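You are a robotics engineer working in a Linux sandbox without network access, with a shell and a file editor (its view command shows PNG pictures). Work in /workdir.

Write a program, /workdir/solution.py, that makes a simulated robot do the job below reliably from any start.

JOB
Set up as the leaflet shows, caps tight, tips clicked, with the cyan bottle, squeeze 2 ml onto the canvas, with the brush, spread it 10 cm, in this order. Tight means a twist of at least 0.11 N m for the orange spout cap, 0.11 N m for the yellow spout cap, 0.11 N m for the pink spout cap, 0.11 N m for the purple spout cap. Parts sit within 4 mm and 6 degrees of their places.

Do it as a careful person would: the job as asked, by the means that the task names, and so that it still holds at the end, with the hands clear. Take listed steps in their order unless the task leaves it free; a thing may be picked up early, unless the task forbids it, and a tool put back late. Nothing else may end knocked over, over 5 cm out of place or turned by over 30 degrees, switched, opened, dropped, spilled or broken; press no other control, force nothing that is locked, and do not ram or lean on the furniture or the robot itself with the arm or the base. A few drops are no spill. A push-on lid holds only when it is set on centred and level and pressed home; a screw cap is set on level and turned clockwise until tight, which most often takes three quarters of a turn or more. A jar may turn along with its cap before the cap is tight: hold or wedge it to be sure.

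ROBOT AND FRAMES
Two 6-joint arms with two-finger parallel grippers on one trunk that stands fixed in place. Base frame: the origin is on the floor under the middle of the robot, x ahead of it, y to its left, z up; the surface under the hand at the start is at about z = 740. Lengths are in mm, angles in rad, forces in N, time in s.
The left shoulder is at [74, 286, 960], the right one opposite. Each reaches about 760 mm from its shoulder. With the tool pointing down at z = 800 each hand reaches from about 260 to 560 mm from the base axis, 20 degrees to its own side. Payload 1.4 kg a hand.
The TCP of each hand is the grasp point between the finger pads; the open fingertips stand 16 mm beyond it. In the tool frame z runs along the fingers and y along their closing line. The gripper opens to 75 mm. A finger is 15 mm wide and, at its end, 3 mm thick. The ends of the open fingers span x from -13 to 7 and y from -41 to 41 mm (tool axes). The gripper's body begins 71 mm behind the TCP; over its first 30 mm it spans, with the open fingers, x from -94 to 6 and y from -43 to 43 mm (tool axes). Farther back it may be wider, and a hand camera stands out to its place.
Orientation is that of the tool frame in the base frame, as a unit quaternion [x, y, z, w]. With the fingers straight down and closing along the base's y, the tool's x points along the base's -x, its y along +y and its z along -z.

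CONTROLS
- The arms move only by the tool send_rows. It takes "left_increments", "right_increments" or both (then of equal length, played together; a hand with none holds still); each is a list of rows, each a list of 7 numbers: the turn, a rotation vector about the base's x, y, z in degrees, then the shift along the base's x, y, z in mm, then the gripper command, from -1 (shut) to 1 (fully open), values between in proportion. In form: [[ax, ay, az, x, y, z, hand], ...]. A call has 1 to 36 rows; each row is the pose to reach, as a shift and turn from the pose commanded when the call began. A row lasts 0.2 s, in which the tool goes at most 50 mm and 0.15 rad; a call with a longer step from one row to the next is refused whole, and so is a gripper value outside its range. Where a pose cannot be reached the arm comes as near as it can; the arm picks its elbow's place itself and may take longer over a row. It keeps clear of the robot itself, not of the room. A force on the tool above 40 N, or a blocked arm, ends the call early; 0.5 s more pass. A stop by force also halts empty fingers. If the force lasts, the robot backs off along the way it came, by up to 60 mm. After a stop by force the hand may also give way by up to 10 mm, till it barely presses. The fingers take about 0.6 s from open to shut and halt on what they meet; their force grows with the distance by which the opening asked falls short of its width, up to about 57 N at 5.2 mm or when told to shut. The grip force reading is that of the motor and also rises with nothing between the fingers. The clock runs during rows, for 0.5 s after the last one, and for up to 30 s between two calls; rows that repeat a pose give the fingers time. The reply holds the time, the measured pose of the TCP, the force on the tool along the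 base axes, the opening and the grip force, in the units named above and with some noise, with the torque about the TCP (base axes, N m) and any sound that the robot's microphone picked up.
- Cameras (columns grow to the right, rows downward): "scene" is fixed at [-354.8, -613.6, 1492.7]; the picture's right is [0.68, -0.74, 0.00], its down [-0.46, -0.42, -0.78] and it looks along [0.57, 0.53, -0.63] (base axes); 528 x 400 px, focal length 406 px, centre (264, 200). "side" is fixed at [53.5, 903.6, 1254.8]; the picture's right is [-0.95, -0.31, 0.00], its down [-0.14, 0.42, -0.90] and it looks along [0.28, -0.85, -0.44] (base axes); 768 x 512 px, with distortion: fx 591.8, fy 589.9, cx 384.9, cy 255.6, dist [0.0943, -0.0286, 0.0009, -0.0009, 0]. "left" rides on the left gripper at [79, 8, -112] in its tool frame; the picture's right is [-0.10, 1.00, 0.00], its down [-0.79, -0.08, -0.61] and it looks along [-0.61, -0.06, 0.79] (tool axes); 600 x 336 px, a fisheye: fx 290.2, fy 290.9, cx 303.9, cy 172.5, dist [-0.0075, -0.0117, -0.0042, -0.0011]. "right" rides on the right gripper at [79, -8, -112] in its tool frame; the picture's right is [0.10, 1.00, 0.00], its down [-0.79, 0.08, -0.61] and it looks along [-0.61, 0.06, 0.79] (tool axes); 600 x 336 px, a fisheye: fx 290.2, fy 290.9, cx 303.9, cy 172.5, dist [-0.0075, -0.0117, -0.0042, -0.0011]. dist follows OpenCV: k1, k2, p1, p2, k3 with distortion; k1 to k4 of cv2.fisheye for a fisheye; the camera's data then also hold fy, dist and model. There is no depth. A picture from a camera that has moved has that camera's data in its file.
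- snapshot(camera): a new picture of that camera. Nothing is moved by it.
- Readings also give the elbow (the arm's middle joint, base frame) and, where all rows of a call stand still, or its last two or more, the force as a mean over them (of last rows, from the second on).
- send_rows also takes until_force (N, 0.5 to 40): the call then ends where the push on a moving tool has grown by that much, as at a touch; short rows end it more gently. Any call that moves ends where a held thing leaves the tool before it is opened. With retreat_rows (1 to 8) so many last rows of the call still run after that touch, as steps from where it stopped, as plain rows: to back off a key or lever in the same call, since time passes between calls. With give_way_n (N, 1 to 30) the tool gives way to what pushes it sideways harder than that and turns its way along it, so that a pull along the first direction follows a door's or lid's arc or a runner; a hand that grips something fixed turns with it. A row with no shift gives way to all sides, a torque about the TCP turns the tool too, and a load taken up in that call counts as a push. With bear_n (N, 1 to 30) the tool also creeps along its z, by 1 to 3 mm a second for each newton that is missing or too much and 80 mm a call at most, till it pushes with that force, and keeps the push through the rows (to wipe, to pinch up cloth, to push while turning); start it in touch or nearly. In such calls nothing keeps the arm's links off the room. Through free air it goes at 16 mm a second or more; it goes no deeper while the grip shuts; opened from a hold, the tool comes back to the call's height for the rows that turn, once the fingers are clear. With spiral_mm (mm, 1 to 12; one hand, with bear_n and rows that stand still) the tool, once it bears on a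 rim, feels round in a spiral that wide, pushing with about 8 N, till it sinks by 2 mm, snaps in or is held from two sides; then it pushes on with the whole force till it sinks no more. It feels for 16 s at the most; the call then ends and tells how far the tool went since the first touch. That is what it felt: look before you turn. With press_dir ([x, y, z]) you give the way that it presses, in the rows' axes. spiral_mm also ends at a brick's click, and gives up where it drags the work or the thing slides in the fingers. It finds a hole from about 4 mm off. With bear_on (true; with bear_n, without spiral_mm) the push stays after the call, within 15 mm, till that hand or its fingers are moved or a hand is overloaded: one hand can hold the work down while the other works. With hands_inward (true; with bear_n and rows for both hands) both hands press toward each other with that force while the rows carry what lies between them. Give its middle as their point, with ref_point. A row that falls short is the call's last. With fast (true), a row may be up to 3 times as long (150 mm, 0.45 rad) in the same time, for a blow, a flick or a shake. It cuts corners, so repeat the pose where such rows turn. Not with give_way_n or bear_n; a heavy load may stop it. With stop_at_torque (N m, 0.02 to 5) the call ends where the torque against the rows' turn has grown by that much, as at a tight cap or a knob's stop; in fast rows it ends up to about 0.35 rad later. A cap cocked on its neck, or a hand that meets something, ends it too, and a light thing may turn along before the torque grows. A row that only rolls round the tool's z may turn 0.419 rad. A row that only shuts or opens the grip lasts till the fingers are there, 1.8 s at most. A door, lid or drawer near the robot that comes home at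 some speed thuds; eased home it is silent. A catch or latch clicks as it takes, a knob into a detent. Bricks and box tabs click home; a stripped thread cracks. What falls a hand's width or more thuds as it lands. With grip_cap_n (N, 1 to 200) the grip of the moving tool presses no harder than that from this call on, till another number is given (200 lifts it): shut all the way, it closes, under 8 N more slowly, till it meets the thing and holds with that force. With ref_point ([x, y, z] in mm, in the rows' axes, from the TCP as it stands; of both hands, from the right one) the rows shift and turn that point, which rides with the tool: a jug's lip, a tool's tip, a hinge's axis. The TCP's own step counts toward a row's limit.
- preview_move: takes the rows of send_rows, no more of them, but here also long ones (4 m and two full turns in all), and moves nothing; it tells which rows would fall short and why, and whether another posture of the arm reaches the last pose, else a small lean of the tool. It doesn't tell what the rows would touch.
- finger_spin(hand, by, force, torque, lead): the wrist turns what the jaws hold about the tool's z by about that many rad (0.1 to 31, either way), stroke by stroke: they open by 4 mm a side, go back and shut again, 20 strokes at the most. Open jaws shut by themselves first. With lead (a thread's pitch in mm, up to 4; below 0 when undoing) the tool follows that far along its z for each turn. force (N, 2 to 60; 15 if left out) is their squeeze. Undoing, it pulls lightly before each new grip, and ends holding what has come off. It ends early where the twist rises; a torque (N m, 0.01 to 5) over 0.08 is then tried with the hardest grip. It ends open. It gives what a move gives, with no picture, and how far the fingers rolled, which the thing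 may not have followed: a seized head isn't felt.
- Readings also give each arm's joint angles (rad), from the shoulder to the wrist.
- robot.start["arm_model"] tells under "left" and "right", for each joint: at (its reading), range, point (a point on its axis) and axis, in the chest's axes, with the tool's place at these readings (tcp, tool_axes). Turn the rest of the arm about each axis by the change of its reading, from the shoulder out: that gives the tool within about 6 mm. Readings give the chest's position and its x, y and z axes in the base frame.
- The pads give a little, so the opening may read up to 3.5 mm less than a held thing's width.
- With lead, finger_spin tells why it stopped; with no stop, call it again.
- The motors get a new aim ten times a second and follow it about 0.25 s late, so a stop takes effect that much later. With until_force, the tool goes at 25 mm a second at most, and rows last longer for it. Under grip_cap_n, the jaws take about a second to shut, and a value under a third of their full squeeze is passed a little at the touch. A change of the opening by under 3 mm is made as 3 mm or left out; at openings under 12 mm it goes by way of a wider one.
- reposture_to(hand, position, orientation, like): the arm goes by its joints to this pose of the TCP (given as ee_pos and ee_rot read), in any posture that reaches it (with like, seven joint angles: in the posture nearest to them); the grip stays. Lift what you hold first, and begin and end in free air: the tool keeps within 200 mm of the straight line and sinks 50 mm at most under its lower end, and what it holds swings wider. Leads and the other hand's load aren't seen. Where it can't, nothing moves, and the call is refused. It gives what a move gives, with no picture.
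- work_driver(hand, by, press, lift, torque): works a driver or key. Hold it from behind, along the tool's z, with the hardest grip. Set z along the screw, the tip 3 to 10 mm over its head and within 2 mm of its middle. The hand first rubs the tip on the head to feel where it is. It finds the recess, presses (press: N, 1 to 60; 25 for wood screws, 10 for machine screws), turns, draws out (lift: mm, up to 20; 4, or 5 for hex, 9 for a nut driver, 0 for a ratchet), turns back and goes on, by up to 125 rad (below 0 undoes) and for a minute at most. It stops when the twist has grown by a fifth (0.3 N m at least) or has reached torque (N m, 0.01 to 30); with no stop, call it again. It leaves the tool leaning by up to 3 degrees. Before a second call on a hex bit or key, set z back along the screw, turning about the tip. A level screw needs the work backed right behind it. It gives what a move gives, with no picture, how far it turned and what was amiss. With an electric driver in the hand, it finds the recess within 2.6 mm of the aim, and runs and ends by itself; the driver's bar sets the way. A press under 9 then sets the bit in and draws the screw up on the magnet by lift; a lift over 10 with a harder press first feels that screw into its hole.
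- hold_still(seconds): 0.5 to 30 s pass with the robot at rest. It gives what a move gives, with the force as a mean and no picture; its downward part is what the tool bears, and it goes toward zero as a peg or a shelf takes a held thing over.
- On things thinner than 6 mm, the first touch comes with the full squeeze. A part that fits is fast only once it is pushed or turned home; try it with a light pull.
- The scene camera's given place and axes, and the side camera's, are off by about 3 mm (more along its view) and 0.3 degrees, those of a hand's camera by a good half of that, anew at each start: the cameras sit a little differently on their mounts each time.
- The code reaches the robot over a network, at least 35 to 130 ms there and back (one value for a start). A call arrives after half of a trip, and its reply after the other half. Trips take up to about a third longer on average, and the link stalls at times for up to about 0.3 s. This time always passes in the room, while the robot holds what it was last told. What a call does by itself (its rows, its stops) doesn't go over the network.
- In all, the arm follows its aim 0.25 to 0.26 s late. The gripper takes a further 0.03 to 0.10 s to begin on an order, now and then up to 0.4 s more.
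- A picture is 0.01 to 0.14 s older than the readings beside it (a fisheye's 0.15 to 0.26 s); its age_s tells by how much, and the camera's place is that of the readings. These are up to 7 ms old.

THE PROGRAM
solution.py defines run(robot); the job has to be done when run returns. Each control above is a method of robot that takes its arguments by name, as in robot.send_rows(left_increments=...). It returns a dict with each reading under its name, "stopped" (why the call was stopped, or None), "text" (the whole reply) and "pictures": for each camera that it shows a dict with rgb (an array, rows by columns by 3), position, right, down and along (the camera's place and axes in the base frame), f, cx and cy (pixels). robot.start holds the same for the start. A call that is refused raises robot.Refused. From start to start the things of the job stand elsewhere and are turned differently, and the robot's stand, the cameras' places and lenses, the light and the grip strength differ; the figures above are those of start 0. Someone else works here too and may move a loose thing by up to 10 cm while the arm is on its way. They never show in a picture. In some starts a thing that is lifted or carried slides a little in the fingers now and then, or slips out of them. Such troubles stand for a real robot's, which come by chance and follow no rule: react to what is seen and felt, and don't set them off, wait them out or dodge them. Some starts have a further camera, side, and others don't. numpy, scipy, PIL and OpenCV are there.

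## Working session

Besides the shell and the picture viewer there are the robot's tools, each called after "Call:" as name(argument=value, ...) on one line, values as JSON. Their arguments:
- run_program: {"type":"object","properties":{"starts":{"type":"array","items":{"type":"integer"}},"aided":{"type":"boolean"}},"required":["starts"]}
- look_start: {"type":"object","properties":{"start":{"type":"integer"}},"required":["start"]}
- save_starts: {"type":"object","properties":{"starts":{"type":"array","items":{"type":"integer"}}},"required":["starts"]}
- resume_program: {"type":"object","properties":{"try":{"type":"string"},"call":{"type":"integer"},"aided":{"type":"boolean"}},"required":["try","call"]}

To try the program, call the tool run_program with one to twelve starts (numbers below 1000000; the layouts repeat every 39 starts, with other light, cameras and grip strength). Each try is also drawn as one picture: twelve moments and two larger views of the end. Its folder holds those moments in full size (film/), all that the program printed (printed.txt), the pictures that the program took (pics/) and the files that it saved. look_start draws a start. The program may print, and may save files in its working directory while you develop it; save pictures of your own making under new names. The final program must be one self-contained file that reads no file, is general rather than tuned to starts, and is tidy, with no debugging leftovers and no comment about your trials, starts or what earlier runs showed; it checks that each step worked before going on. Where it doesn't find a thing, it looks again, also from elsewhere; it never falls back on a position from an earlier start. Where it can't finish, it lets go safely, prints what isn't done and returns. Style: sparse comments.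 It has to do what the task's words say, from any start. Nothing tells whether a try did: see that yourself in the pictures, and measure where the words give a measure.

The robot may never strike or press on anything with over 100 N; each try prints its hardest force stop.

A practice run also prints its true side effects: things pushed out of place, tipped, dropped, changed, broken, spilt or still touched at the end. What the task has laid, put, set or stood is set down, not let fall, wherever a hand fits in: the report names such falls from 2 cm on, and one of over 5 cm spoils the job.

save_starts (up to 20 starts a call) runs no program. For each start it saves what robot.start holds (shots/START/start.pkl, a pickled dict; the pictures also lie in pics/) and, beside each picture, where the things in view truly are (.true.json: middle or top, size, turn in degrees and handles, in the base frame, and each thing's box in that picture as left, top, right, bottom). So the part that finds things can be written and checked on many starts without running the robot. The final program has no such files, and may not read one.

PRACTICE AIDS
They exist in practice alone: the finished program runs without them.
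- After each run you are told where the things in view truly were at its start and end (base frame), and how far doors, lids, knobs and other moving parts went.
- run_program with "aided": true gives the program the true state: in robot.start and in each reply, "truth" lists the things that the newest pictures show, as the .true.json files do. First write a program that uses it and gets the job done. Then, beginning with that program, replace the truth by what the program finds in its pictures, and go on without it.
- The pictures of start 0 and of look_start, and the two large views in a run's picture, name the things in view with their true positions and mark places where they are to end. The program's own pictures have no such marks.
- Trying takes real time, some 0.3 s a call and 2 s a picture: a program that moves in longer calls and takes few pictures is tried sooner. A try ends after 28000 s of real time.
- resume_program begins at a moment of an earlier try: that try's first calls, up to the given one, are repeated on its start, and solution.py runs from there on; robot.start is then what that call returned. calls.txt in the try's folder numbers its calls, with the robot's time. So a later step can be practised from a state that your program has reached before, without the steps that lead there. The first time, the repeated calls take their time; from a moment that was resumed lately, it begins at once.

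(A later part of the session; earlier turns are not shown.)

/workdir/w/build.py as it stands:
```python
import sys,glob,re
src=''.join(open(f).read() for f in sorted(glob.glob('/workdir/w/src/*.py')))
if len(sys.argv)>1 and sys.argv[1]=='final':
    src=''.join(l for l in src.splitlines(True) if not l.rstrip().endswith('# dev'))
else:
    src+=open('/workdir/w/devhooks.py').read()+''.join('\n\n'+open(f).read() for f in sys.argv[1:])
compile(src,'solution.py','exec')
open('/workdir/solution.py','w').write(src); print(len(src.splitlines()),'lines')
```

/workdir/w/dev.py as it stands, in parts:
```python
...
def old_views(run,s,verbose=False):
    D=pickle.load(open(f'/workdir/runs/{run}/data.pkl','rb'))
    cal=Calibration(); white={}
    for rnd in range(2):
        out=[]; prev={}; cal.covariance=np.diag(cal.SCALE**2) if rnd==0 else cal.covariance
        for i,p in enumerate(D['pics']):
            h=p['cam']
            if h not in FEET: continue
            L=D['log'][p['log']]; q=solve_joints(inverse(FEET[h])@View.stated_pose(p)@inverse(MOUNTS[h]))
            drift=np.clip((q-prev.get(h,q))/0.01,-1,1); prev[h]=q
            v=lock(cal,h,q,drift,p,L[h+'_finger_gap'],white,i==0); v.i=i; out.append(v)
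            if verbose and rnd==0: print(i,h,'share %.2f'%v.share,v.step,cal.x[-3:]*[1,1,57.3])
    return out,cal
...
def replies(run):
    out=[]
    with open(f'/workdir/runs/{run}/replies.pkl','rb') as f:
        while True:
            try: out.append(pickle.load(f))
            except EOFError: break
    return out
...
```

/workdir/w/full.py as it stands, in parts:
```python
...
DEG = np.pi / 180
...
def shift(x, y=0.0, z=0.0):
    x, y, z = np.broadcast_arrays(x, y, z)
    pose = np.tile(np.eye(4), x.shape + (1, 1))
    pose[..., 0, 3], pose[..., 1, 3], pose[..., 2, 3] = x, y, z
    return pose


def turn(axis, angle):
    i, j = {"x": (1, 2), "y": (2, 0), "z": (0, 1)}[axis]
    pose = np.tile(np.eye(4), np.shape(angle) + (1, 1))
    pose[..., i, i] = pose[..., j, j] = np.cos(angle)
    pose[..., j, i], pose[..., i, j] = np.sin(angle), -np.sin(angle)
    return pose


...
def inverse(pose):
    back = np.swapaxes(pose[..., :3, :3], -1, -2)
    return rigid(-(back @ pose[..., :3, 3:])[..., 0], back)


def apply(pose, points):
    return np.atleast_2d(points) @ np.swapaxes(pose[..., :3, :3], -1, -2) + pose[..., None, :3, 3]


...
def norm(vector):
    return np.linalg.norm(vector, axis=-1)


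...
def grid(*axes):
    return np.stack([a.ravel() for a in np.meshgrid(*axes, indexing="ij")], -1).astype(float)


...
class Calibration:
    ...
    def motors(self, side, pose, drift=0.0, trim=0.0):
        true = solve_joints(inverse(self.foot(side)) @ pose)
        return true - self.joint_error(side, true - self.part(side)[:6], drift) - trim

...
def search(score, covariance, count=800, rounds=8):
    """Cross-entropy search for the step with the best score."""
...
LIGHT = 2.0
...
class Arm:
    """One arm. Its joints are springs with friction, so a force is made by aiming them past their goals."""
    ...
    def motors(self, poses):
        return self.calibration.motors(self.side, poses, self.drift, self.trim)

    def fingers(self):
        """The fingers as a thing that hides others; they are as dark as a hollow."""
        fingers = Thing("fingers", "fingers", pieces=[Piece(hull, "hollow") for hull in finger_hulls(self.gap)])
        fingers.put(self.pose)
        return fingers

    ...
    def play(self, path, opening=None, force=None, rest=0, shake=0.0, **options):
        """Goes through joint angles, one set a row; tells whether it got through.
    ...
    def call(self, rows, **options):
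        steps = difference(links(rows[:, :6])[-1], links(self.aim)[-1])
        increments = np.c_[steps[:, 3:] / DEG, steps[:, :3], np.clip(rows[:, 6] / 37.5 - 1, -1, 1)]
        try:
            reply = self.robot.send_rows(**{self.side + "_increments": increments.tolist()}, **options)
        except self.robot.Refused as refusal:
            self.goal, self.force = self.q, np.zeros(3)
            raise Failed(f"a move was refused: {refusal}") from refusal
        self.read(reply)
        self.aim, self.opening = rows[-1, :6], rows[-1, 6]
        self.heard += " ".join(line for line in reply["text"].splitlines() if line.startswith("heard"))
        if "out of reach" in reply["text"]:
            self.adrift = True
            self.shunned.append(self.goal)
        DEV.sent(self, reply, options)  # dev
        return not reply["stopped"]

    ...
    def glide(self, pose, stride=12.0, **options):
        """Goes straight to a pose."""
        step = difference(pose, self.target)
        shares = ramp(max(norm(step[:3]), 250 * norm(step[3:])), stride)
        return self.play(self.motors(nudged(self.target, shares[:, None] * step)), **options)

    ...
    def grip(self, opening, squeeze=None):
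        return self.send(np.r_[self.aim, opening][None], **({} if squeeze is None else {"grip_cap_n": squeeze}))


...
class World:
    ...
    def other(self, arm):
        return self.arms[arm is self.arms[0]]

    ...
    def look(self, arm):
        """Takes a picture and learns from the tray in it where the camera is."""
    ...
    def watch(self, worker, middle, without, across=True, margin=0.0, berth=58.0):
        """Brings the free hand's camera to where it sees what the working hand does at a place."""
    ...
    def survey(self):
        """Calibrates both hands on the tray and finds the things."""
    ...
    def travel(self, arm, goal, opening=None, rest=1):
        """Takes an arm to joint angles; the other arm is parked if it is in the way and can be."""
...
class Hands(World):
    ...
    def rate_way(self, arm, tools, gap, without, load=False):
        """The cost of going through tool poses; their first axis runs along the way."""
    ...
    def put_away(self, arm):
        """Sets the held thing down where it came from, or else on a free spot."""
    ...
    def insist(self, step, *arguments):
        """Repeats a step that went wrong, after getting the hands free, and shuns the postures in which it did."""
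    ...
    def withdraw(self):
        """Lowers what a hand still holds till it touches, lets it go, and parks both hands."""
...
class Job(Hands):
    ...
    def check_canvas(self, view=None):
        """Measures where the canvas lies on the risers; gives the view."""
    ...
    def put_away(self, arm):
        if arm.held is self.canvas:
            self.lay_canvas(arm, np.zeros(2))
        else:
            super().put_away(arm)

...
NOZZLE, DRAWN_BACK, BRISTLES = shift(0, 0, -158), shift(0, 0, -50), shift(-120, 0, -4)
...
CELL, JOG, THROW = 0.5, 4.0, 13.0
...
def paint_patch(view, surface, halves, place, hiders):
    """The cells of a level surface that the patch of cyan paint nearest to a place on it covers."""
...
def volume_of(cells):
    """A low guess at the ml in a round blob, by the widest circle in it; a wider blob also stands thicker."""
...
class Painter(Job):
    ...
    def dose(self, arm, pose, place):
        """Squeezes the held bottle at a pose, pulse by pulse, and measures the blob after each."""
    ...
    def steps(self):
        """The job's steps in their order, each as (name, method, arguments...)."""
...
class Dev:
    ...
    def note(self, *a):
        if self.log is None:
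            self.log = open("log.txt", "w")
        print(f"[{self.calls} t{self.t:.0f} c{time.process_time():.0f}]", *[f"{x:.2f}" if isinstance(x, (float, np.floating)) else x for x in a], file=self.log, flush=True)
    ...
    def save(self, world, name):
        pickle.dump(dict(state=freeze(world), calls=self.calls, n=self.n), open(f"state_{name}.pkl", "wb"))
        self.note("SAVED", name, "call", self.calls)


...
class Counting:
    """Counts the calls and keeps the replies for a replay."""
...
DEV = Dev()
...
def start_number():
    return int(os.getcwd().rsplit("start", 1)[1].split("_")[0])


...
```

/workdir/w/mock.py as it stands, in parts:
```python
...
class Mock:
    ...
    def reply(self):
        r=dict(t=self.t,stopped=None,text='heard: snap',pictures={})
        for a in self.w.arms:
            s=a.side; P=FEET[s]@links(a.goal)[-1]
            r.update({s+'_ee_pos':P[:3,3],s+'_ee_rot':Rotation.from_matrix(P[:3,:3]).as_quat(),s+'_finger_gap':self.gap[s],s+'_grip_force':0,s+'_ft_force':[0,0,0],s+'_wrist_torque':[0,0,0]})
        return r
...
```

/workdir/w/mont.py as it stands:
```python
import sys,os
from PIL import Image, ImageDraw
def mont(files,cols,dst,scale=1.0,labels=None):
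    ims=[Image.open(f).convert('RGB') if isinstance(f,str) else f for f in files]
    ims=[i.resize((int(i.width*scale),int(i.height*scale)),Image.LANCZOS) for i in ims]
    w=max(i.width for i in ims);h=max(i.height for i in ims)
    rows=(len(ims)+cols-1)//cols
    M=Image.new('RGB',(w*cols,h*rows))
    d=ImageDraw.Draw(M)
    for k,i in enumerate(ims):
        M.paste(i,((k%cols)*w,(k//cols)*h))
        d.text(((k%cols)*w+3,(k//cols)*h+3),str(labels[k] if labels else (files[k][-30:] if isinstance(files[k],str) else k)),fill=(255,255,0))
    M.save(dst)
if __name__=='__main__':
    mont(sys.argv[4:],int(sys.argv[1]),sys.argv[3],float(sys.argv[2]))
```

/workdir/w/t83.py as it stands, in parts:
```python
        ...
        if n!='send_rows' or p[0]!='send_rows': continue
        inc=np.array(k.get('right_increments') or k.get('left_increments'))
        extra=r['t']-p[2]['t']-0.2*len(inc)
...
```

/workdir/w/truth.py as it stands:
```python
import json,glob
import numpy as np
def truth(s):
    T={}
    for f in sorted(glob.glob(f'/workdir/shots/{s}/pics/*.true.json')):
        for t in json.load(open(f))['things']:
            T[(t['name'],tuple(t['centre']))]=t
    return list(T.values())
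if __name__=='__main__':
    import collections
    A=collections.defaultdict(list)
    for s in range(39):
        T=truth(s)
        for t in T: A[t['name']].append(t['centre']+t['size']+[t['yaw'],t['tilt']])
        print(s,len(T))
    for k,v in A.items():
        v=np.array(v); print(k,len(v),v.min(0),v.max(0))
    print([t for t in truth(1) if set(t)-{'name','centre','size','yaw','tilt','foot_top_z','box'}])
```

```bash
cd /workdir/w; cat > y11.py <<'E'
_read = Arm.read
def read(self, reply):
    _read(self, reply); self.gf = reply[self.side + "_grip_force"]
Arm.read = read

PLANS = {66: [(35, 5)] * 1, 70: [(35, 2)] * 2, 73: [(35, 4)], 68: [(35, 2)] * 6,
         76: [(35, 1), (20, 1), (10, 1), (0, 1), (-10, 1), (-20, 1)], 77: [(35, 1), (15, 1), (5, 1), (-5, 1), (-15, 1), (60, 1)]}


def dose_test(w, arm):
    cyan = w.cyan
    plan = PLANS[start_number()]
    spots = np.array([(-22, -85, 17.6), (22, 50, 17.6), (22, -50, 17.6), (-22, 85, 17.6), (-22, -15, 17.6), (22, 0, 17.6)])
    if plan[0][1] == 1: spots = np.array([(0, y, 17.6) for y in (-100, -60, -20, 20, 60, 100)])
    if len(plan) == 1: spots = np.array([(0, -30, 17.6)])
    arm.grip(0, LIGHT)
    for (dip, n), spot in zip(plan, spots):
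        place = apply(w.canvas.pose, spot)[0]
        azimuth, spin = grid(np.arange(0, 360, 15), np.arange(0, 360, 10)).T * DEG
        poses = shift(*place) @ turn("z", azimuth) @ shift(-THROW - 0.25 * (35 - dip), 0, 32 + 1.2 * max(10 - dip, 0)) @ turn("y", np.pi / 2 + dip * DEG) @ turn("z", spin) @ NOZZLE
        way = np.array([poses @ inverse(cyan.local), poses @ DRAWN_BACK @ inverse(cyan.local)])
        costs = w.rate_way(arm, way, 45, (cyan,), True) + 30 * way[0, :, 2, 1] ** 2
        if costs.min() > 25:
            DEV.note("DOSETEST none", dip); continue
        aim, back = way[:, costs.argmin()]
        try:
            w.travel(arm, arm.motors(aim))
            if n > 1: w.watch(arm, place, (w.canvas,), False, 22.0)
            aside = w.aside(arm, back, place) if n > 1 else back
            for _ in range(n):
                arm.glide(shift(0, 0, JOG) @ aim); t0 = DEV.t
                arm.play(arm.motors(shift(0, 0, [JOG / 2, 0]) @ aim), grip_cap_n=12)
                f, t1 = arm.gf, DEV.t
                arm.play(arm.motors(shift(0, 0, [JOG / 2, JOG, JOG, JOG]) @ aim), grip_cap_n=LIGHT)
                arm.glide(back); volume = 0
                if n > 1:
                    arm.glide(aside, 24.0)
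                    volume = volume_of(paint_patch(w.look(w.other(arm)), w.canvas.pose @ shift(*spot), (36, 36), np.zeros(3), [cyan, arm.fingers()]))
                DEV.note("DOSETEST dip", dip, "volume", volume, "force", f, "time", t1 - t0, "az", azimuth[costs.argmin()] / DEG, "closing", aim[2, 1])
        except Failed as e:
            DEV.note("TROUBLE", e)
    w.put_away(arm)
    view = w.check_canvas()
    for spot in spots[:len(plan)]:
        cells = paint_patch(view, w.canvas.pose @ shift(0, 0, 17.6), (60, 123), spot, [a.fingers() for a in w.arms])
        DEV.note("ABOVE", volume_of(cells), cells.mean(0) if len(cells) else "", spot)
    raise StopIteration


DEV.dose_test = dose_test


def run(robot):
    w = Painter(Counting(robot)); w.survey(); DEV.save(w, "survey")
    for name, *step in w.steps():
        if not name.startswith(("riser", "canvas", "squeezing")): continue
        DEV.note("STEP", name)
        try:
            w.insist(*step)
        except StopIteration:
            pass
    w.withdraw(); DEV.save(w, "end")
E
python build.py y11.py
```

```text
2611 lines
```

Call:
run_program(starts=[66,70,73,68,76,77])

```text
start 66: the program ran to its end; ended at 533 s after 243 calls; force stops 0; side effects: spilled 7 ml or g; something was spilt; picture: runs/039_start66/film.png
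truly, at the start (base frame, mm): stool riser middle [242.0, 339.0, 770.0], turned -110.0 degrees; stool riser middle [332.0, 322.0, 770.0], turned 160.0 degrees; stool riser middle [317.0, 472.0, 770.0], turned -5.0 degrees; stool riser middle [231.0, 251.0, 770.0], turned 59.0 degrees; canvas middle [460.0, 435.0, 799.0], turned -90.0 degrees; short orange bottle middle [522.0, -158.0, 795.0], turned 114.0 degrees; short yellow bottle middle [299.0, -178.0, 795.0], turned -172.0 degrees; short pink bottle middle [412.0, -134.0, 795.0], turned 34.0 degrees; short purple bottle middle [292.0, -282.0, 795.0], turned -169.0 degrees; small drip cup middle [412.0, -371.0, 770.0], turned -30.0 degrees; orange spout cap middle [237.0, -103.0, 760.0], turned 12.0 degrees; orange spout tip middle [348.0, -144.0, 749.0], turned 78.0 degrees; yellow spout cap middle [611.0, -261.0, 760.0], turned -22.0 degrees; yellow spout tip middle [343.0, -397.0, 749.0], turned 64.0 degrees; pink spout cap middle [235.0, -204.0, 760.0], turned -108.0 degrees; pink spout tip middle [209.0, -345.0, 749.0], turned -157.0 degrees
truly, at the end (base frame, mm): stool riser middle [337.0, -4.0, 784.0], turned -90.0 degrees; stool riser middle [421.0, -4.0, 784.0], turned -180.0 degrees; stool riser middle [421.0, 205.0, 784.0], turned 0.0 degrees; stool riser middle [336.0, 204.0, 784.0], turned 90.0 degrees; canvas middle [381.0, 101.0, 823.0], turned -89.0 degrees; short orange bottle middle [522.0, -158.0, 795.0], turned 114.0 degrees; short yellow bottle middle [299.0, -178.0, 795.0], turned -172.0 degrees; short pink bottle middle [412.0, -134.0, 795.0], turned 34.0 degrees; short purple bottle middle [292.0, -282.0, 795.0], turned -169.0 degrees; small drip cup middle [412.0, -371.0,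 770.0], turned -30.0 degrees; orange spout cap middle [237.0, -103.0, 760.0], turned 12.0 degrees; orange spout tip middle [348.0, -144.0, 749.0], turned 78.0 degrees; yellow spout cap middle [611.0, -261.0, 760.0], turned -22.0 degrees; yellow spout tip middle [343.0, -397.0, 749.0], turned 64.0 degrees; pink spout cap middle [235.0, -204.0, 760.0], turned -108.0 degrees; pink spout tip middle [209.0, -345.0, 749.0], turned -157.0 degrees

start 70: the program ran to its end; ended at 418 s after 178 calls; force stops 0; side effects: spilled 4 ml or g; something was spilt; picture: runs/039_start70/film.png
truly, at the start (base frame, mm): stool riser middle [431.0, 306.0, 770.0], turned 95.0 degrees; stool riser middle [390.0, 537.0, 770.0], turned 80.0 degrees; stool riser middle [374.0, 410.0, 770.0], turned 16.0 degrees; stool riser middle [348.0, 248.0, 770.0], turned 66.0 degrees; canvas middle [560.0, 385.0, 799.0], turned -90.0 degrees; short orange bottle middle [444.0, -482.0, 795.0], turned 128.0 degrees; short yellow bottle middle [681.0, -371.0, 795.0], turned 15.0 degrees; short pink bottle middle [486.0, -409.0, 795.0], turned -85.0 degrees; short purple bottle middle [407.0, -352.0, 795.0], turned -69.0 degrees; small drip cup middle [713.0, -251.0, 770.0], turned 141.0 degrees; orange spout cap middle [613.0, -274.0, 760.0], turned -76.0 degrees; orange spout tip middle [419.0, -272.0, 749.0], turned 126.0 degrees; yellow spout cap middle [293.0, -279.0, 760.0], turned 27.0 degrees; yellow spout tip middle [472.0, -267.0, 749.0], turned -126.0 degrees; pink spout cap middle [365.0, -249.0, 760.0], turned -88.0 degrees; pink spout tip middle [711.0, -115.0, 749.0], turned 62.0 degrees
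truly, at the end (base frame, mm): stool riser middle [521.0, -55.0, 784.0], turned 90.0 degrees; stool riser middle [437.0, 156.0, 784.0], turned 90.0 degrees; stool riser middle [521.0, 155.0, 784.0], turned 0.0 degrees; stool riser middle [437.0, -54.0, 784.0], turned 90.0 degrees; canvas middle [477.0, 50.0, 823.0], turned -90.0 degrees; short orange bottle middle [444.0, -482.0, 795.0], turned 128.0 degrees; short yellow bottle middle [681.0, -371.0, 795.0], turned 15.0 degrees; short pink bottle middle [486.0, -409.0, 795.0], turned -85.0 degrees; short purple bottle middle [407.0, -352.0, 795.0], turned -69.0 degrees; small drip cup middle [713.0, -251.0, 770.0], turned 141.0 degrees; orange spout cap middle [613.0, -274.0, 760.0], turned -76.0 degrees; orange spout tip middle [419.0, -272.0, 749.0], turned 126.0 degrees; yellow spout cap middle [293.0, -279.0, 760.0], turned 27.0 degrees; yellow spout tip middle [472.0, -267.0, 749.0], turned -126.0 degrees; pink spout cap middle [365.0, -249.0, 760.0], turned -88.0 degrees; pink spout tip middle [711.0, -115.0, 749.0], turned 62.0 degrees

start 73: the program ran to its end; ended at 447 s after 206 calls; force stops 0; side effects: spilled 7 ml or g; something was spilt; picture: runs/039_start73/film.png
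truly, at the start (base frame, mm): stool riser middle [447.0, 297.0, 770.0], turned -156.0 degrees; stool riser middle [339.0, 330.0, 770.0], turned -113.0 degrees; stool riser middle [356.0, 494.0, 770.0], turned -55.0 degrees; stool riser middle [333.0, 209.0, 770.0], turned -169.0 degrees; canvas middle [560.0, 385.0, 799.0], turned -90.0 degrees; short orange bottle middle [381.0, -198.0, 795.0], turned -19.0 degrees; short yellow bottle middle [462.0, -188.0, 795.0], turned 77.0 degrees; short pink bottle middle [470.0, -260.0, 795.0], turned -4.0 degrees; short purple bottle middle [471.0, -502.0, 795.0], turned -10.0 degrees; small drip cup middle [379.0, -295.0, 770.0], turned -161.0 degrees; orange spout cap middle [591.0, -459.0, 760.0], turned 37.0 degrees; orange spout tip middle [519.0, -161.0, 749.0], turned 31.0 degrees; yellow spout cap middle [306.0, -235.0, 760.0], turned 180.0 degrees; yellow spout tip middle [526.0, -261.0, 749.0], turned 117.0 degrees; pink spout cap middle [463.0, -324.0, 760.0], turned -65.0 degrees; pink spout tip middle [377.0, -378.0, 749.0], turned -167.0 degrees
truly, at the end (base frame, mm): stool riser middle [437.0, -56.0, 784.0], turned 180.0 degrees; stool riser middle [521.0, 155.0, 784.0], turned -90.0 degrees; stool riser middle [521.0, -54.0, 784.0], turned -90.0 degrees; stool riser middle [437.0, 154.0, 784.0], turned -180.0 degrees; canvas middle [479.0, 53.0, 823.0], turned -90.0 degrees; short orange bottle middle [381.0, -198.0, 795.0], turned -19.0 degrees; short yellow bottle middle [462.0, -188.0, 795.0], turned 77.0 degrees; short pink bottle middle [470.0, -260.0, 795.0], turned -4.0 degrees; short purple bottle middle [471.0, -502.0, 795.0], turned -10.0 degrees; small drip cup middle [379.0, -295.0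, 770.0], turned -161.0 degrees; orange spout cap middle [591.0, -459.0, 760.0], turned 37.0 degrees; orange spout tip middle [519.0, -161.0, 749.0], turned 31.0 degrees; yellow spout cap middle [306.0, -235.0, 760.0], turned 180.0 degrees; yellow spout tip middle [526.0, -261.0, 749.0], turned 117.0 degrees; pink spout cap middle [463.0, -324.0, 760.0], turned -65.0 degrees; pink spout tip middle [377.0, -378.0, 749.0], turned -167.0 degrees

start 68: the program ran to its end; ended at 510 s after 236 calls; force stops 0; side effects: spilled 15 ml or g; something was spilt; picture: runs/039_start68/film.png
truly, at the start (base frame, mm): stool riser middle [393.0, 280.0, 770.0], turned 123.0 degrees; stool riser middle [442.0, 401.0, 770.0], turned 6.0 degrees; stool riser middle [393.0, 479.0, 770.0], turned -173.0 degrees; stool riser middle [323.0, 235.0, 770.0], turned -89.0 degrees; canvas middle [560.0, 385.0, 799.0], turned -90.0 degrees; short orange bottle middle [388.0, -436.0, 795.0], turned 180.0 degrees; short yellow bottle middle [597.0, -282.0, 795.0], turned 119.0 degrees; short pink bottle middle [377.0, -191.0, 795.0], turned -65.0 degrees; short purple bottle middle [677.0, -331.0, 795.0], turned 70.0 degrees; small drip cup middle [539.0, -381.0, 770.0], turned -170.0 degrees; orange spout cap middle [575.0, -177.0, 760.0], turned -30.0 degrees; orange spout tip middle [517.0, -190.0, 749.0], turned -48.0 degrees; yellow spout cap middle [449.0, -200.0, 760.0], turned -174.0 degrees; yellow spout tip middle [384.0, -293.0, 749.0], turned 114.0 degrees; pink spout cap middle [747.0, -362.0, 760.0], turned -76.0 degrees; pink spout tip middle [527.0, -451.0, 749.0], turned -16.0 degrees
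truly, at the end (base frame, mm): stool riser middle [437.0, 155.0, 784.0], turned 90.0 degrees; stool riser middle [521.0, 155.0, 784.0], turned 0.0 degrees; stool riser middle [437.0, -55.0, 784.0], turned -180.0 degrees; stool riser middle [521.0, -54.0, 784.0], turned 180.0 degrees; canvas middle [478.0, 49.0, 823.0], turned -91.0 degrees; short orange bottle middle [388.0, -436.0, 795.0], turned 180.0 degrees; short yellow bottle middle [597.0, -282.0, 795.0], turned 119.0 degrees; short pink bottle middle [377.0, -191.0, 795.0], turned -65.0 degrees; short purple bottle middle [677.0, -331.0, 795.0], turned 70.0 degrees; small drip cup middle [539.0, -381.0, 770.0], turned -170.0 degrees; orange spout cap middle [575.0, -177.0, 760.0], turned -30.0 degrees; orange spout tip middle [517.0, -190.0, 749.0], turned -48.0 degrees; yellow spout cap middle [449.0, -200.0, 760.0], turned -174.0 degrees; yellow spout tip middle [384.0, -293.0, 749.0], turned 114.0 degrees; pink spout cap middle [747.0, -362.0, 760.0], turned -76.0 degrees; pink spout tip middle [527.0, -451.0, 749.0], turned -16.0 degrees

start 76: the program ran to its end; ended at 424 s after 175 calls; force stops 0; side effects: spilled 5 ml or g; something was spilt; picture: runs/039_start76/film.png
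truly, at the start (base frame, mm): stool riser middle [485.0, 347.0, 770.0], turned -130.0 degrees; stool riser middle [370.0, 285.0, 770.0], turned 171.0 degrees; stool riser middle [392.0, 463.0, 770.0], turned -175.0 degrees; stool riser middle [498.0, 467.0, 770.0], turned -105.0 degrees; canvas middle [610.0, 435.0, 799.0], turned -90.0 degrees; short orange bottle middle [394.0, -329.0, 795.0], turned 86.0 degrees; short yellow bottle middle [670.0, -333.0, 795.0], turned -177.0 degrees; short pink bottle middle [465.0, -140.0, 795.0], turned 157.0 degrees; short purple bottle middle [550.0, -167.0, 795.0], turned 72.0 degrees; small drip cup middle [623.0, -248.0, 770.0], turned 124.0 degrees; orange spout cap middle [380.0, -162.0, 760.0], turned 120.0 degrees; orange spout tip middle [365.0, -58.0, 749.0], turned -44.0 degrees; yellow spout cap middle [452.0, -429.0, 760.0], turned 144.0 degrees; yellow spout tip middle [386.0, -393.0, 749.0], turned -138.0 degrees; pink spout cap middle [394.0, -258.0, 760.0], turned -41.0 degrees; pink spout tip middle [584.0, -307.0, 749.0], turned -100.0 degrees
truly, at the end (base frame, mm): stool riser middle [487.0, 206.0, 784.0], turned -180.0 degrees; stool riser middle [571.0, 206.0, 784.0], turned 180.0 degrees; stool riser middle [570.0, -4.0, 784.0], turned 180.0 degrees; stool riser middle [487.0, -5.0, 784.0], turned -90.0 degrees; canvas middle [529.0, 100.0, 823.0], turned -90.0 degrees; short orange bottle middle [394.0, -329.0, 795.0], turned 86.0 degrees; short yellow bottle middle [670.0, -333.0, 795.0], turned -177.0 degrees; short pink bottle middle [465.0, -140.0, 795.0], turned 157.0 degrees; short purple bottle middle [550.0, -167.0, 795.0], turned 72.0 degrees; small drip cup middle [623.0, -248.0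, 770.0], turned 124.0 degrees; orange spout cap middle [380.0, -162.0, 760.0], turned 120.0 degrees; orange spout tip middle [365.0, -58.0, 749.0], turned -44.0 degrees; yellow spout cap middle [452.0, -429.0, 760.0], turned 144.0 degrees; yellow spout tip middle [386.0, -393.0, 749.0], turned -138.0 degrees; pink spout cap middle [394.0, -258.0, 760.0], turned -41.0 degrees; pink spout tip middle [584.0, -307.0, 749.0], turned -100.0 degrees

start 77: the program ran to its end; ended at 413 s after 176 calls; force stops 0; side effects: spilled 6 ml or g; something was spilt; picture: runs/039_start77/film.png
truly, at the start (base frame, mm): stool riser middle [394.0, 385.0, 770.0], turned 40.0 degrees; stool riser middle [386.0, 260.0, 770.0], turned -175.0 degrees; stool riser middle [388.0, 487.0, 770.0], turned 15.0 degrees; stool riser middle [467.0, 382.0, 770.0], turned 91.0 degrees; canvas middle [610.0, 435.0, 799.0], turned -90.0 degrees; short orange bottle middle [558.0, -129.0, 795.0], turned 17.0 degrees; short yellow bottle middle [748.0, -184.0, 795.0], turned -108.0 degrees; short pink bottle middle [391.0, -286.0, 795.0], turned -116.0 degrees; short purple bottle middle [450.0, -430.0, 795.0], turned -173.0 degrees; small drip cup middle [375.0, -367.0, 770.0], turned -59.0 degrees; orange spout cap middle [399.0, -96.0, 760.0], turned -2.0 degrees; orange spout tip middle [501.0, -145.0, 749.0], turned -140.0 degrees; yellow spout cap middle [466.0, -205.0, 760.0], turned -144.0 degrees; yellow spout tip middle [675.0, -396.0, 749.0], turned 106.0 degrees; pink spout cap middle [665.0, -229.0, 760.0], turned -46.0 degrees; pink spout tip middle [455.0, -129.0, 749.0], turned -26.0 degrees
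truly, at the end (base frame, mm): stool riser middle [486.0, 204.0, 784.0], turned 0.0 degrees; stool riser middle [487.0, -5.0, 784.0], turned 180.0 degrees; stool riser middle [571.0, 205.0, 784.0], turned 0.0 degrees; stool riser middle [571.0, -5.0, 784.0], turned 90.0 degrees; canvas middle [528.0, 100.0, 823.0], turned -90.0 degrees; short orange bottle middle [558.0, -129.0, 795.0], turned 17.0 degrees; short yellow bottle middle [748.0, -184.0, 795.0], turned -108.0 degrees; short pink bottle middle [391.0, -286.0, 795.0], turned -116.0 degrees; short purple bottle middle [450.0, -430.0, 795.0], turned -173.0 degrees; small drip cup middle [375.0, -367.0, 770.0], turned -59.0 degrees; orange spout cap middle [399.0, -96.0, 760.0], turned -2.0 degrees; orange spout tip middle [501.0, -145.0, 749.0], turned -140.0 degrees; yellow spout cap middle [466.0, -205.0, 760.0], turned -144.0 degrees; yellow spout tip middle [675.0, -396.0, 749.0], turned 106.0 degrees; pink spout cap middle [665.0, -229.0, 760.0], turned -46.0 degrees; pink spout tip middle [455.0, -129.0, 749.0], turned -26.0 degrees
```

```bash
cd /workdir/runs; for d in 039_*; do echo $d; grep -h "DOSETEST\|TROUBLE\|ABOVE\|blob diam" $d/log.txt | cut -c1-140 | sed 's/^\[[^]]*\] //' | awk '/^blob/{printf "d=%s/%s ", $3,$4; next}{print}'; done; cd /workdir/w; python mont.py 6 1 a.png $(for d in /workdir/runs/039_*; do ls $d/v/p*.png | tail -1; done)
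```

```text
039_start66
d=21.47/22.72 DOSETEST dip 35 volume 1.20 force 10.30 time 1.00 az 150.00 closing -0.00
d=28.64/29.97 DOSETEST dip 35 volume 2.33 force 10.40 time 1.00 az 150.00 closing -0.00
d=36.50/38.87 DOSETEST dip 35 volume 4.07 force 10.90 time 1.00 az 150.00 closing -0.00
d=41.18/44.40 DOSETEST dip 35 volume 5.37 force 10.80 time 1.00 az 150.00 closing -0.00
d=44.92/47.18 DOSETEST dip 35 volume 6.56 force 10.30 time 1.00 az 150.00 closing -0.00
d=45.18/46.03 ABOVE 6.64 [ -2.86 -28.55   1.  ] [  0.  -30.   17.6]
039_start68
d=20.88/23.23 DOSETEST dip 35 volume 1.13 force 10.80 time 1.00 az 135.00 closing 0.00
d=29.07/31.28 DOSETEST dip 35 volume 2.41 force 11.10 time 0.90 az 135.00 closing 0.00
d=20.12/22.95 DOSETEST dip 35 volume 1.03 force 10.70 time 1.00 az 120.00 closing -0.52
d=27.51/30.59 DOSETEST dip 35 volume 2.12 force 10.90 time 0.90 az 120.00 closing -0.52
d=19.65/23.94 DOSETEST dip 35 volume 0.98 force 11.20 time 1.00 az 300.00 closing 0.14
d=27.89/32.42 DOSETEST dip 35 volume 2.19 force 10.50 time 0.90 az 300.00 closing 0.14
d=20.00/22.25 DOSETEST dip 35 volume 1.02 force 10.40 time 1.00 az 120.00 closing -0.52
d=28.30/30.58 DOSETEST dip 35 volume 2.27 force 11.50 time 1.00 az 120.00 closing -0.52
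d=23.02/29.73 DOSETEST dip 35 volume 1.41 force 10.90 time 1.10 az 135.00 closing -0.14
d=32.25/38.31 DOSETEST dip 35 volume 3.06 force 11.00 time 1.50 az 135.00 closing -0.14
d=19.70/23.98 DOSETEST dip 35 volume 0.98 force 10.70 time 0.90 az 135.00 closing -0.14
d=28.18/31.62 DOSETEST dip 35 volume 2.24 force 10.80 time 1.00 az 135.00 closing -0.14
d=28.28/29.36 ABOVE 2.26 [-25.   -81.57   1.  ] [-22.  -85.   17.6]
d=26.93/28.62 ABOVE 2.02 [19.1  55.94  1.  ] [22.  50.  17.6]
d=27.73/29.23 ABOVE 2.16 [ 26.03 -56.14   1.  ] [ 22.  -50.   17.6]
d=27.20/29.11 ABOVE 2.07 [-24.71  90.74   1.  ] [-22.   85.   17.6]
d=31.83/33.35 ABOVE 2.97 [-26.67  -9.21   1.  ] [-22.  -15.   17.6]
d=27.80/29.35 ABOVE 2.18 [19.39  3.02  1.  ] [22.   0.  17.6]
039_start70
d=19.31/24.55 DOSETEST dip 35 volume 0.94 force 11.40 time 1.00 az 135.00 closing -0.00
d=28.64/33.22 DOSETEST dip 35 volume 2.33 force 10.70 time 1.20 az 135.00 closing -0.00
d=18.11/20.51 DOSETEST dip 35 volume 0.81 force 10.60 time 1.00 az 120.00 closing -0.53
d=25.63/28.14 DOSETEST dip 35 volume 1.80 force 10.90 time 1.00 az 120.00 closing -0.53
d=27.80/29.29 ABOVE 2.18 [-23.7  -79.94   1.  ] [-22.  -85.   17.6]
d=24.41/26.53 ABOVE 1.61 [19.91 57.28  1.  ] [22.  50.  17.6]
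039_start73
d=26.25/28.24 DOSETEST dip 35 volume 1.91 force 12.00 time 1.00 az 135.00 closing -0.15
d=33.84/36.13 DOSETEST dip 35 volume 3.42 force 11.90 time 0.90 az 135.00 closing -0.15
d=40.31/43.06 DOSETEST dip 35 volume 5.11 force 11.00 time 1.00 az 135.00 closing -0.15
d=45.80/47.84 DOSETEST dip 35 volume 6.86 force 11.60 time 1.00 az 135.00 closing -0.15
d=45.54/47.00 ABOVE 6.77 [ -4.79 -25.84   1.  ] [  0.  -30.   17.6]
039_start76
DOSETEST dip 35 volume 0 force 11.40 time 1.00 az 300.00 closing 0.14
DOSETEST dip 20 volume 0 force 11.80 time 1.00 az 135.00 closing -0.32
DOSETEST dip 10 volume 0 force 11.00 time 1.00 az 300.00 closing 0.34
DOSETEST dip 0 volume 0 force 11.10 time 0.90 az 315.00 closing 0.64
TROUBLE no free way for the arm
TROUBLE no free way for the arm
d=20.25/21.93 ABOVE 1.05 [  -1.73 -106.28    1.  ] [   0.  -100.    17.6]
d=19.10/20.96 ABOVE 0.92 [ -5.88 -57.18   1.  ] [  0.  -60.   17.6]
d=21.00/22.99 ABOVE 1.14 [  3.57 -30.86   1.  ] [  0.  -20.   17.6]
d=20.88/21.61 ABOVE 1.13 [9.2  9.83 1.  ] [ 0.  20.  17.6]
d=20.88/21.61 ABOVE 1.13 [9.2  9.83 1.  ] [ 0.  60.  17.6]
d=20.88/21.61 ABOVE 1.13 [9.2  9.83 1.  ] [  0.  100.   17.6]
039_start77
DOSETEST dip 35 volume 0 force 11.30 time 1.10 az 120.00 closing -0.28
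DOSETEST dip 15 volume 0 force 11.40 time 1.00 az 135.00 closing -0.33
DOSETEST dip 5 volume 0 force 11.30 time 1.10 az 135.00 closing -0.50
DOSETEST dip -5 volume 0 force 11.60 time 1.00 az 315.00 closing 0.64
DOSETEST dip -15 volume 0 force 11.50 time 1.10 az 330.00 closing 0.74
DOSETEST none 60
d=20.40/22.53 ABOVE 1.07 [ -2.63 -96.37   1.  ] [   0.  -100.    17.6]
d=21.84/22.67 ABOVE 1.25 [ -7.24 -56.06   1.  ] [  0.  -60.   17.6]
d=18.68/19.95 ABOVE 0.87 [ -8.26 -15.64   1.  ] [  0.  -20.   17.6]
d=21.47/22.86 ABOVE 1.20 [12.23  5.77  1.  ] [ 0.  20.  17.6]
d=21.47/22.86 ABOVE 1.20 [12.23  5.77  1.  ] [ 0.  60.  17.6]
d=21.47/22.86 ABOVE 1.20 [12.23  5.77  1.  ] [  0.  100.   17.6]
```

View /workdir/w/a.png

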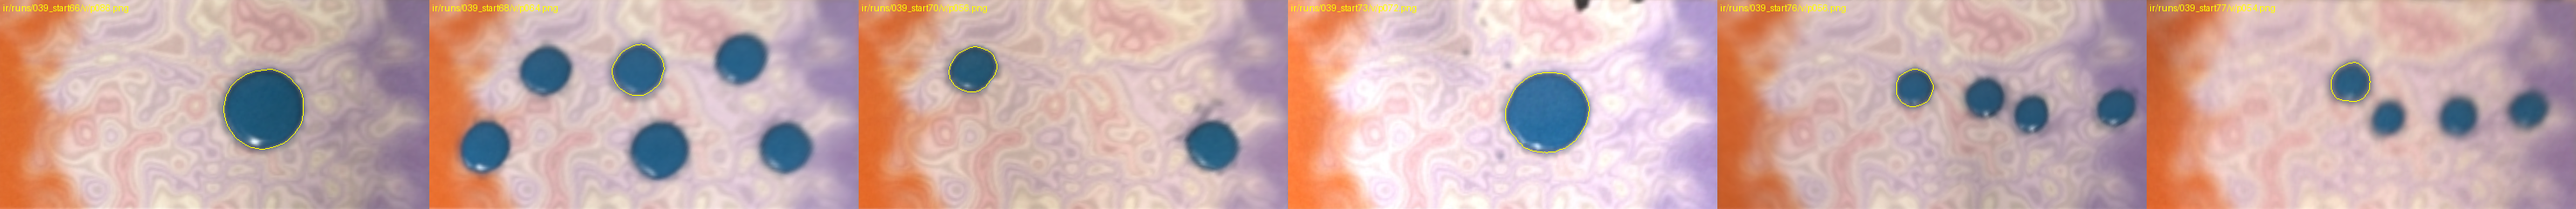

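```bash
cd /workdir/w; python - <<'E'
from dev import *
out=[]
for f in sorted(glob.glob('/workdir/runs/03[0-9]*/replies.pkl')):
    run=f.split('/')[3]
    R=replies(run)
    for i,(n,k,r) in enumerate(R):
        if isinstance(k,dict) and 10<=k.get('grip_cap_n',0)<=13.5 and i+1<len(R) and R[i+1][1].get('grip_cap_n',99)<5:
            s='right' if 'right_increments' in k else 'left'
            rows=np.array(k[s+'_increments'])
            if len(rows)>3: continue
            out.append((len(rows),run,round(r['t']-R[i-1][2]['t'],2),norm(rows[:,3:6]).round(2),norm(rows[:,:3]).round(2),R[i-1][2][s+'_finger_gap'],r[s+'_finger_gap'],r[s+'_grip_force'],round(R[i+1][2]['t']-r['t'],2),len(R[i+1][1][s+'_increments'])))
for o in sorted(out,key=lambda o:(o[0],o[2])):
    if o[0]==1: print(*o)
import collections
print(collections.Counter(o[2] for o in out if o[0]==2)); print(collections.Counter(o[2] for o in out if o[0]==3))
for o in out:
    if o[0]==2 and o[2]>1.15: print(*o)
E
```

```text
1 031_start13 0.8 [5.48] [0.13] 42.6 42.6 10.8 1.4 4
1 031_start22 0.8 [2.65] [0.05] 43.3 43.3 9.8 1.5 4
1 031_start22 0.8 [5.59] [0.06] 42.6 42.6 10.1 1.5 4
1 037_start66 0.8 [4.93] [0.24] 44.2 43.9 10.6 1.4 4
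1 037_start66 0.8 [4.93] [0.24] 44.2 43.9 10.5 1.4 4
1 037_start67 0.8 [4.53] [0.21] 44.3 44.1 10.7 1.4 4
1 037_start70 0.8 [4.34] [0.03] 44.6 44.4 10.6 1.4 4
1 037_start73 0.8 [4.43] [0.23] 42.5 42.5 11.8 1.4 4
1 037_start74 0.8 [4.49] [0.23] 44.7 44.7 10.3 1.4 4
1 031_start22 0.9 [6.61] [0.21] 43.3 43.3 10.4 1.5 4
1 031_start22 0.9 [9.77] [0.12] 43.3 43.3 9.7 1.4 4
1 031_start22 0.9 [6.54] [0.21] 42.6 42.6 10.4 1.4 4
1 031_start22 0.9 [1.35] [0.03] 42.6 42.6 10.0 1.5 4
1 031_start22 0.9 [2.75] [0.21] 42.6 42.6 9.9 1.6 4
1 037_start75 0.9 [4.45] [0.05] 44.8 44.8 10.6 1.5 4
1 031_start13 1.0 [6.41] [0.21] 42.8 42.8 10.9 1.4 4
1 031_start22 1.0 [5.6] [0.05] 43.3 43.3 10.6 1.4 4
1 037_start68 1.2 [4.72] [0.21] 43.8 43.7 11.1 1.4 4
1 037_start76 1.2 [4.7] [0.21] 44.8 44.6 11.5 1.4 4
1 031_start13 1.3 [5.43] [0.09] 42.8 42.8 10.9 1.4 4
1 031_start13 1.3 [6.41] [0.21] 42.8 42.8 10.8 1.4 4
1 031_start13 1.3 [2.64] [0.05] 42.6 42.6 11.3 1.4 4
1 031_start13 1.3 [3.61] [0.23] 42.6 42.6 10.7 1.4 4
1 031_start13 1.3 [3.61] [0.23] 42.6 42.6 11.2 1.4 4
1 031_start13 1.3 [9.59] [0.09] 42.6 42.6 11.2 1.4 4
1 031_start13 1.3 [10.51] [0.21] 42.6 42.6 11.3 1.4 4
1 031_start13 1.3 [10.51] [0.21] 42.6 42.6 10.8 1.4 4
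1 031_start13 1.3 [6.45] [0.21] 42.6 42.6 11.0 1.4 4
1 031_start13 1.3 [6.45] [0.22] 42.6 42.6 11.5 1.4 4
1 031_start13 1.3 [1.26] [0.05] 42.6 42.6 11.2 1.4 4
1 031_start13 1.3 [2.7] [0.22] 42.6 42.6 11.1 1.4 4
1 031_start22 1.3 [3.85] [0.22] 43.3 43.3 10.4 1.5 4
1 037_start69 1.3 [4.59] [0.21] 42.7 42.7 10.4 1.4 4
1 037_start74 1.3 [4.49] [0.23] 44.7 44.7 9.7 1.4 4
1 037_start75 1.3 [4.45] [0.05] 44.8 44.8 10.3 1.5 4
1 037_start77 1.3 [4.63] [0.2] 44.6 44.5 10.9 1.5 4
1 031_start13 1.4 [2.7] [0.22] 42.6 42.6 10.6 1.4 4
1 031_start22 1.4 [6.61] [0.21] 43.3 43.3 10.3 1.5 4
1 031_start22 1.4 [3.82] [0.22] 43.3 43.3 9.4 1.5 4
1 031_start22 1.4 [10.62] [0.21] 43.3 43.3 9.9 1.4 4
1 031_start22 1.4 [10.62] [0.21] 43.3 43.3 9.5 1.4 4
1 031_start22 1.4 [6.54] [0.21] 42.6 42.6 9.6 1.5 4
1 031_start22 1.4 [2.75] [0.21] 42.6 42.6 10.3 1.4 4
1 037_start71 1.4 [4.78] [0.18] 44.7 44.7 9.9 1.4 4
1 037_start71 1.4 [4.78] [0.18] 44.7 44.7 10.1 1.4 4
1 030_start13 1.8 [0.] [0.] 58.8 42.6 10.7 1.3 1
1 030_start22 1.9 [0.] [0.] 59.4 43.3 10.5 1.3 1
Counter({1.0: 87, 0.9: 25, 1.1: 24, 1.2: 5, 1.5: 2})
Counter({1.2: 6, 1.3: 2, 1.6: 1})
2 032_start13 1.2 [1.6 3.6] [0.04 0.04] 42.6 42.6 11.5 1.4 4
2 034_start51 1.2 [2.98 4.65] [0.22 0.22] 43.4 43.2 10.4 1.4 4
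2 035_start52 1.2 [2.84 4.5 ] [0.24 0.24] 43.0 43.0 6.1 1.4 4
2 036_start59 1.2 [2.75 4.43] [0.19 0.19] 44.7 44.7 11.2 1.4 4
2 037_start67 1.5 [2.1  4.03] [0.09 0.09] 44.3 44.1 11.8 1.4 4
2 039_start68 1.5 [2.83 4.51] [0.21 0.21] 44.4 44.3 11.0 1.4 4
2 039_start70 1.2 [2.85 4.57] [0.22 0.22] 44.8 44.8 10.7 1.4 4
```

```bash
cd /workdir/w; cat > t103.py <<'E'
from dev import *
import re
rows=[]
for f in sorted(glob.glob('/workdir/runs/03[4-9]*/replies.pkl')):
    run=f.split('/')[3]
    if run.startswith('038') or run in('039_start76','039_start77','039_start68','039_start70'): continue
    R=replies(run); T=[];F=[];s=None
    for i,(n,k,r) in enumerate(R):
        if isinstance(k,dict) and 10<=k.get('grip_cap_n',0)<=16.5 and i+1<len(R) and R[i+1][1].get('grip_cap_n',99)<5 and R[i-1][2].get('t') and len(k.get('right_increments') or k['left_increments'])<4 and i>150:
            s='right' if 'right_increments' in k else 'left'
            if R[i-1][2][s+'_grip_force']>8 or R[i-1][2][s+'_finger_gap']>48: continue
            T.append(r['t']-R[i-1][2]['t']); F.append(r[s+'_grip_force']); rr=k[s+'_increments']; quat=r[s+'_ee_rot']
    if not T or max(F)>13 or min(F)<8: continue
    full=[r[s+'_grip_force'] for n,k,r in R if s+'_grip_force' in r and r[s+'_grip_force']>45]
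    o='left' if s=='right' else 'right'
    full2=[r[o+'_grip_force'] for n,k,r in R if o+'_grip_force' in r and r[o+'_grip_force']>45]
    log=open(f.replace('replies.pkl','log.txt')).read().split('\n')
    W=[];A=None
    for j,l in enumerate(log):
        m=re.search(r'blob diameter ([\d.]+)',l)
        if m:
            a=np.pi/4*float(m[1])**2
            if 'DOSE' in log[j+1]: W.append(a)
            elif ('ABOVE' in log[j+1] or 'BLOB' in log[j+1]) and A is None: A=a
    if not W or A is None or len(W)!=len(T): continue
    cl=Rotation.from_quat(quat).as_matrix()[2,1]
    print(run,s[0],'full',np.median(full).round(1) if full else None,np.median(full2).round(1) if full2 else None,'F',np.mean(F).round(1),'T',np.round(T,1),'W',np.round(W),'A',round(A),'rate %.0f'%(A/sum(T)),'first %.0f'%(W[0]/T[0]),'A/W %.2f'%(A/W[-1]),'closing %.2f'%cl)
    rows.append((np.median(full) if full else np.mean(F)*5,A/sum(T),W[0]/T[0],A/W[-1],cl,np.mean(F)))
r=np.array(rows); np.save('/tmp/dose.npy',r)
for X in (np.c_[r[:,0],np.ones(len(r))],np.c_[r[:,0],np.ones(len(r)),np.abs(r[:,4])],np.c_[r[:,5],np.ones(len(r))]):
    c=np.linalg.lstsq(X,r[:,1],rcond=None)[0]; print(c,np.std(X@c/r[:,1]),(X@c/r[:,1]).round(2))
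print(r[:,3].mean(),r[:,3].std(),(r[:,2]/r[:,1]).mean(),(r[:,2]/r[:,1]).std())
E
python t103.py
```

```text
034_start43 r full 53.1 53.1 F 10.1 T [0.9 0.9 0.9] W [265. 459. 718.] A 362 rate 134 first 294 A/W 0.50 closing -0.34
034_start46 r full 54.2 54.1 F 10.6 T [1. 1.] W [287. 654.] A 626 rate 313 first 287 A/W 0.96 closing -0.18
034_start47 r full 54.0 53.9 F 10.5 T [0.9 1.  0.9] W [251. 516. 785.] A 774 rate 277 first 279 A/W 0.99 closing -0.45
034_start48 r full 60.0 60.0 F 11.5 T [0.9 0.9] W [408. 661.] A 628 rate 349 first 454 A/W 0.95 closing 0.30
034_start50 r full 54.0 54.0 F 10.6 T [1.  1.1] W [347. 644.] A 581 rate 277 first 347 A/W 0.90 closing 0.20
034_start51 r full 54.0 54.0 F 10.5 T [1.  1.2] W [265. 604.] A 606 rate 276 first 265 A/W 1.00 closing -0.08
035_start39 r full 57.0 57.0 F 11.0 T [0.9 1. ] W [303. 626.] A 607 rate 319 first 337 A/W 0.97 closing -0.20
035_start40 r full 58.0 58.0 F 11.1 T [0.9 1. ] W [318. 644.] A 604 rate 318 first 353 A/W 0.94 closing -0.47
035_start42 r full 57.1 57.0 F 10.8 T [0.9 1. ] W [272. 624.] A 585 rate 308 first 302 A/W 0.94 closing -0.51
035_start45 r full 53.0 53.0 F 10.2 T [0.9 0.9] W [267. 594.] A 623 rate 346 first 297 A/W 1.05 closing -0.23
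035_start49 r full 56.2 56.1 F 11.1 T [1. 1.] W [408. 729.] A 718 rate 359 first 408 A/W 0.98 closing 0.53
035_start50 r full 54.0 54.0 F 10.8 T [1. 1.] W [283. 585.] A 565 rate 283 first 283 A/W 0.97 closing -0.01
036_start55 r full 57.1 57.0 F 11.1 T [1. 1.] W [312. 592.] A 592 rate 296 first 312 A/W 1.00 closing -0.26
036_start56 r full 59.0 59.1 F 11.6 T [1. 1.] W [340. 654.] A 569 rate 284 first 340 A/W 0.87 closing -0.52
036_start57 r full 57.0 57.0 F 11.0 T [1. 1.] W [427. 833.] A 785 rate 393 first 427 A/W 0.94 closing 0.05
036_start59 r full None 57.0 F 11.1 T [1.  1.2] W [404. 868.] A 824 rate 375 first 404 A/W 0.95 closing 0.35
036_start61 r full 52.1 51.9 F 10.0 T [1. 1. 1.] W [327. 504. 843.] A 785 rate 262 first 327 A/W 0.93 closing 0.08
036_start62 r full 51.1 50.9 F 9.8 T [1.  1.  0.9] W [227. 452. 635.] A 630 rate 217 first 227 A/W 0.99 closing -0.33
036_start63 r full 53.1 53.1 F 10.2 T [1. 1.] W [291. 726.] A 628 rate 314 first 291 A/W 0.86 closing 0.41
036_start65 r full 59.0 59.0 F 10.7 T [0.9 1. ] W [347. 693.] A 628 rate 331 first 386 A/W 0.91 closing 0.22
037_start66 r full 54.0 54.0 F 10.5 T [1.  0.8 0.8] W [303. 511. 854.] A 833 rate 320 first 303 A/W 0.97 closing -0.15
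037_start67 r full 58.8 59.0 F 11.2 T [1.5 0.8] W [544. 824.] A 831 rate 361 first 362 A/W 1.01 closing 0.38
037_start68 r full 55.9 56.0 F 10.6 T [1.  1.2] W [353. 766.] A 666 rate 303 first 353 A/W 0.87 closing 0.39
037_start69 r full 52.0 52.0 F 10.2 T [1.  1.3] W [254. 585.] A 592 rate 257 first 254 A/W 1.01 closing -0.36
037_start70 r full 56.0 55.9 F 10.6 T [1.  0.8] W [333. 628.] A 616 rate 342 first 333 A/W 0.98 closing 0.48
037_start71 r full 52.0 52.0 F 10.0 T [1.  1.4 1.4] W [255. 541. 930.] A 962 rate 253 first 255 A/W 1.03 closing -0.44
037_start73 r full 60.1 60.0 F 11.7 T [1.  0.8] W [404. 739.] A 705 rate 392 first 404 A/W 0.95 closing -0.30
037_start74 r full 50.0 50.0 F 9.9 T [1.  0.8 1.3] W [239. 444. 785.] A 766 rate 247 first 239 A/W 0.98 closing -0.16
037_start75 r full None 52.9 F 10.3 T [1.1 1.3 0.9] W [251. 559. 726.] A 679 rate 206 first 229 A/W 0.94 closing 0.20
037_start76 r full 59.0 59.2 F 11.6 T [1.  1.2] W [437. 911.] A 887 rate 403 first 437 A/W 0.97 closing -0.48
037_start77 r full 60.0 60.0 F 11.2 T [1.1 1.3] W [435. 868.] A 884 rate 368 first 396 A/W 1.02 closing 0.49
039_start66 r full None 54.0 F 10.5 T [1. 1. 1. 1. 1.] W [ 362.  644. 1046. 1332. 1585.] A 1603 rate 321 first 362 A/W 1.01 closing 0.01
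039_start73 r full None 60.0 F 11.6 T [1.  0.9 1.  1. ] W [ 541.  899. 1276. 1647.] A 1629 rate 418 first 541 A/W 0.99 closing -0.21
[  14.4  -488.29] 0.21385370562388462 [2.06 0.93 1.05 1.08 1.05 1.05 1.04 1.09 1.09 0.79 0.89 1.02 1.13 1.27 0.85 0.83 1.   1.14 0.88 1.09 0.9  0.99 1.05 1.01 0.93 1.03 0.96 0.94 1.23 0.9  1.02 0.84 0.84]
[  15.66 -538.22  -66.73] 0.2065416341335202 [2.02 0.95 1.   1.09 1.06 1.1  1.07 1.06 1.05 0.8  0.85 1.09 1.14 1.23 0.89 0.82 1.04 1.1  0.85 1.12 0.93 0.99 1.03 0.98 0.9  0.97 0.98 0.95 1.24 0.88 1.   0.89 0.86]
[  83.28 -584.63] 0.19504362038200657 [1.91 0.95 1.05 1.07 1.06 1.05 1.02 1.07 1.04 0.77 0.95 1.1  1.15 1.34 0.85 0.91 0.96 1.05 0.84 0.93 0.9  0.97 0.97 1.04 0.88 0.99 0.99 0.97 1.33 0.95 0.96 0.91 0.92]
0.9496970046731634 0.09061618057413598 1.1016645224758954 0.2213254912386357
```

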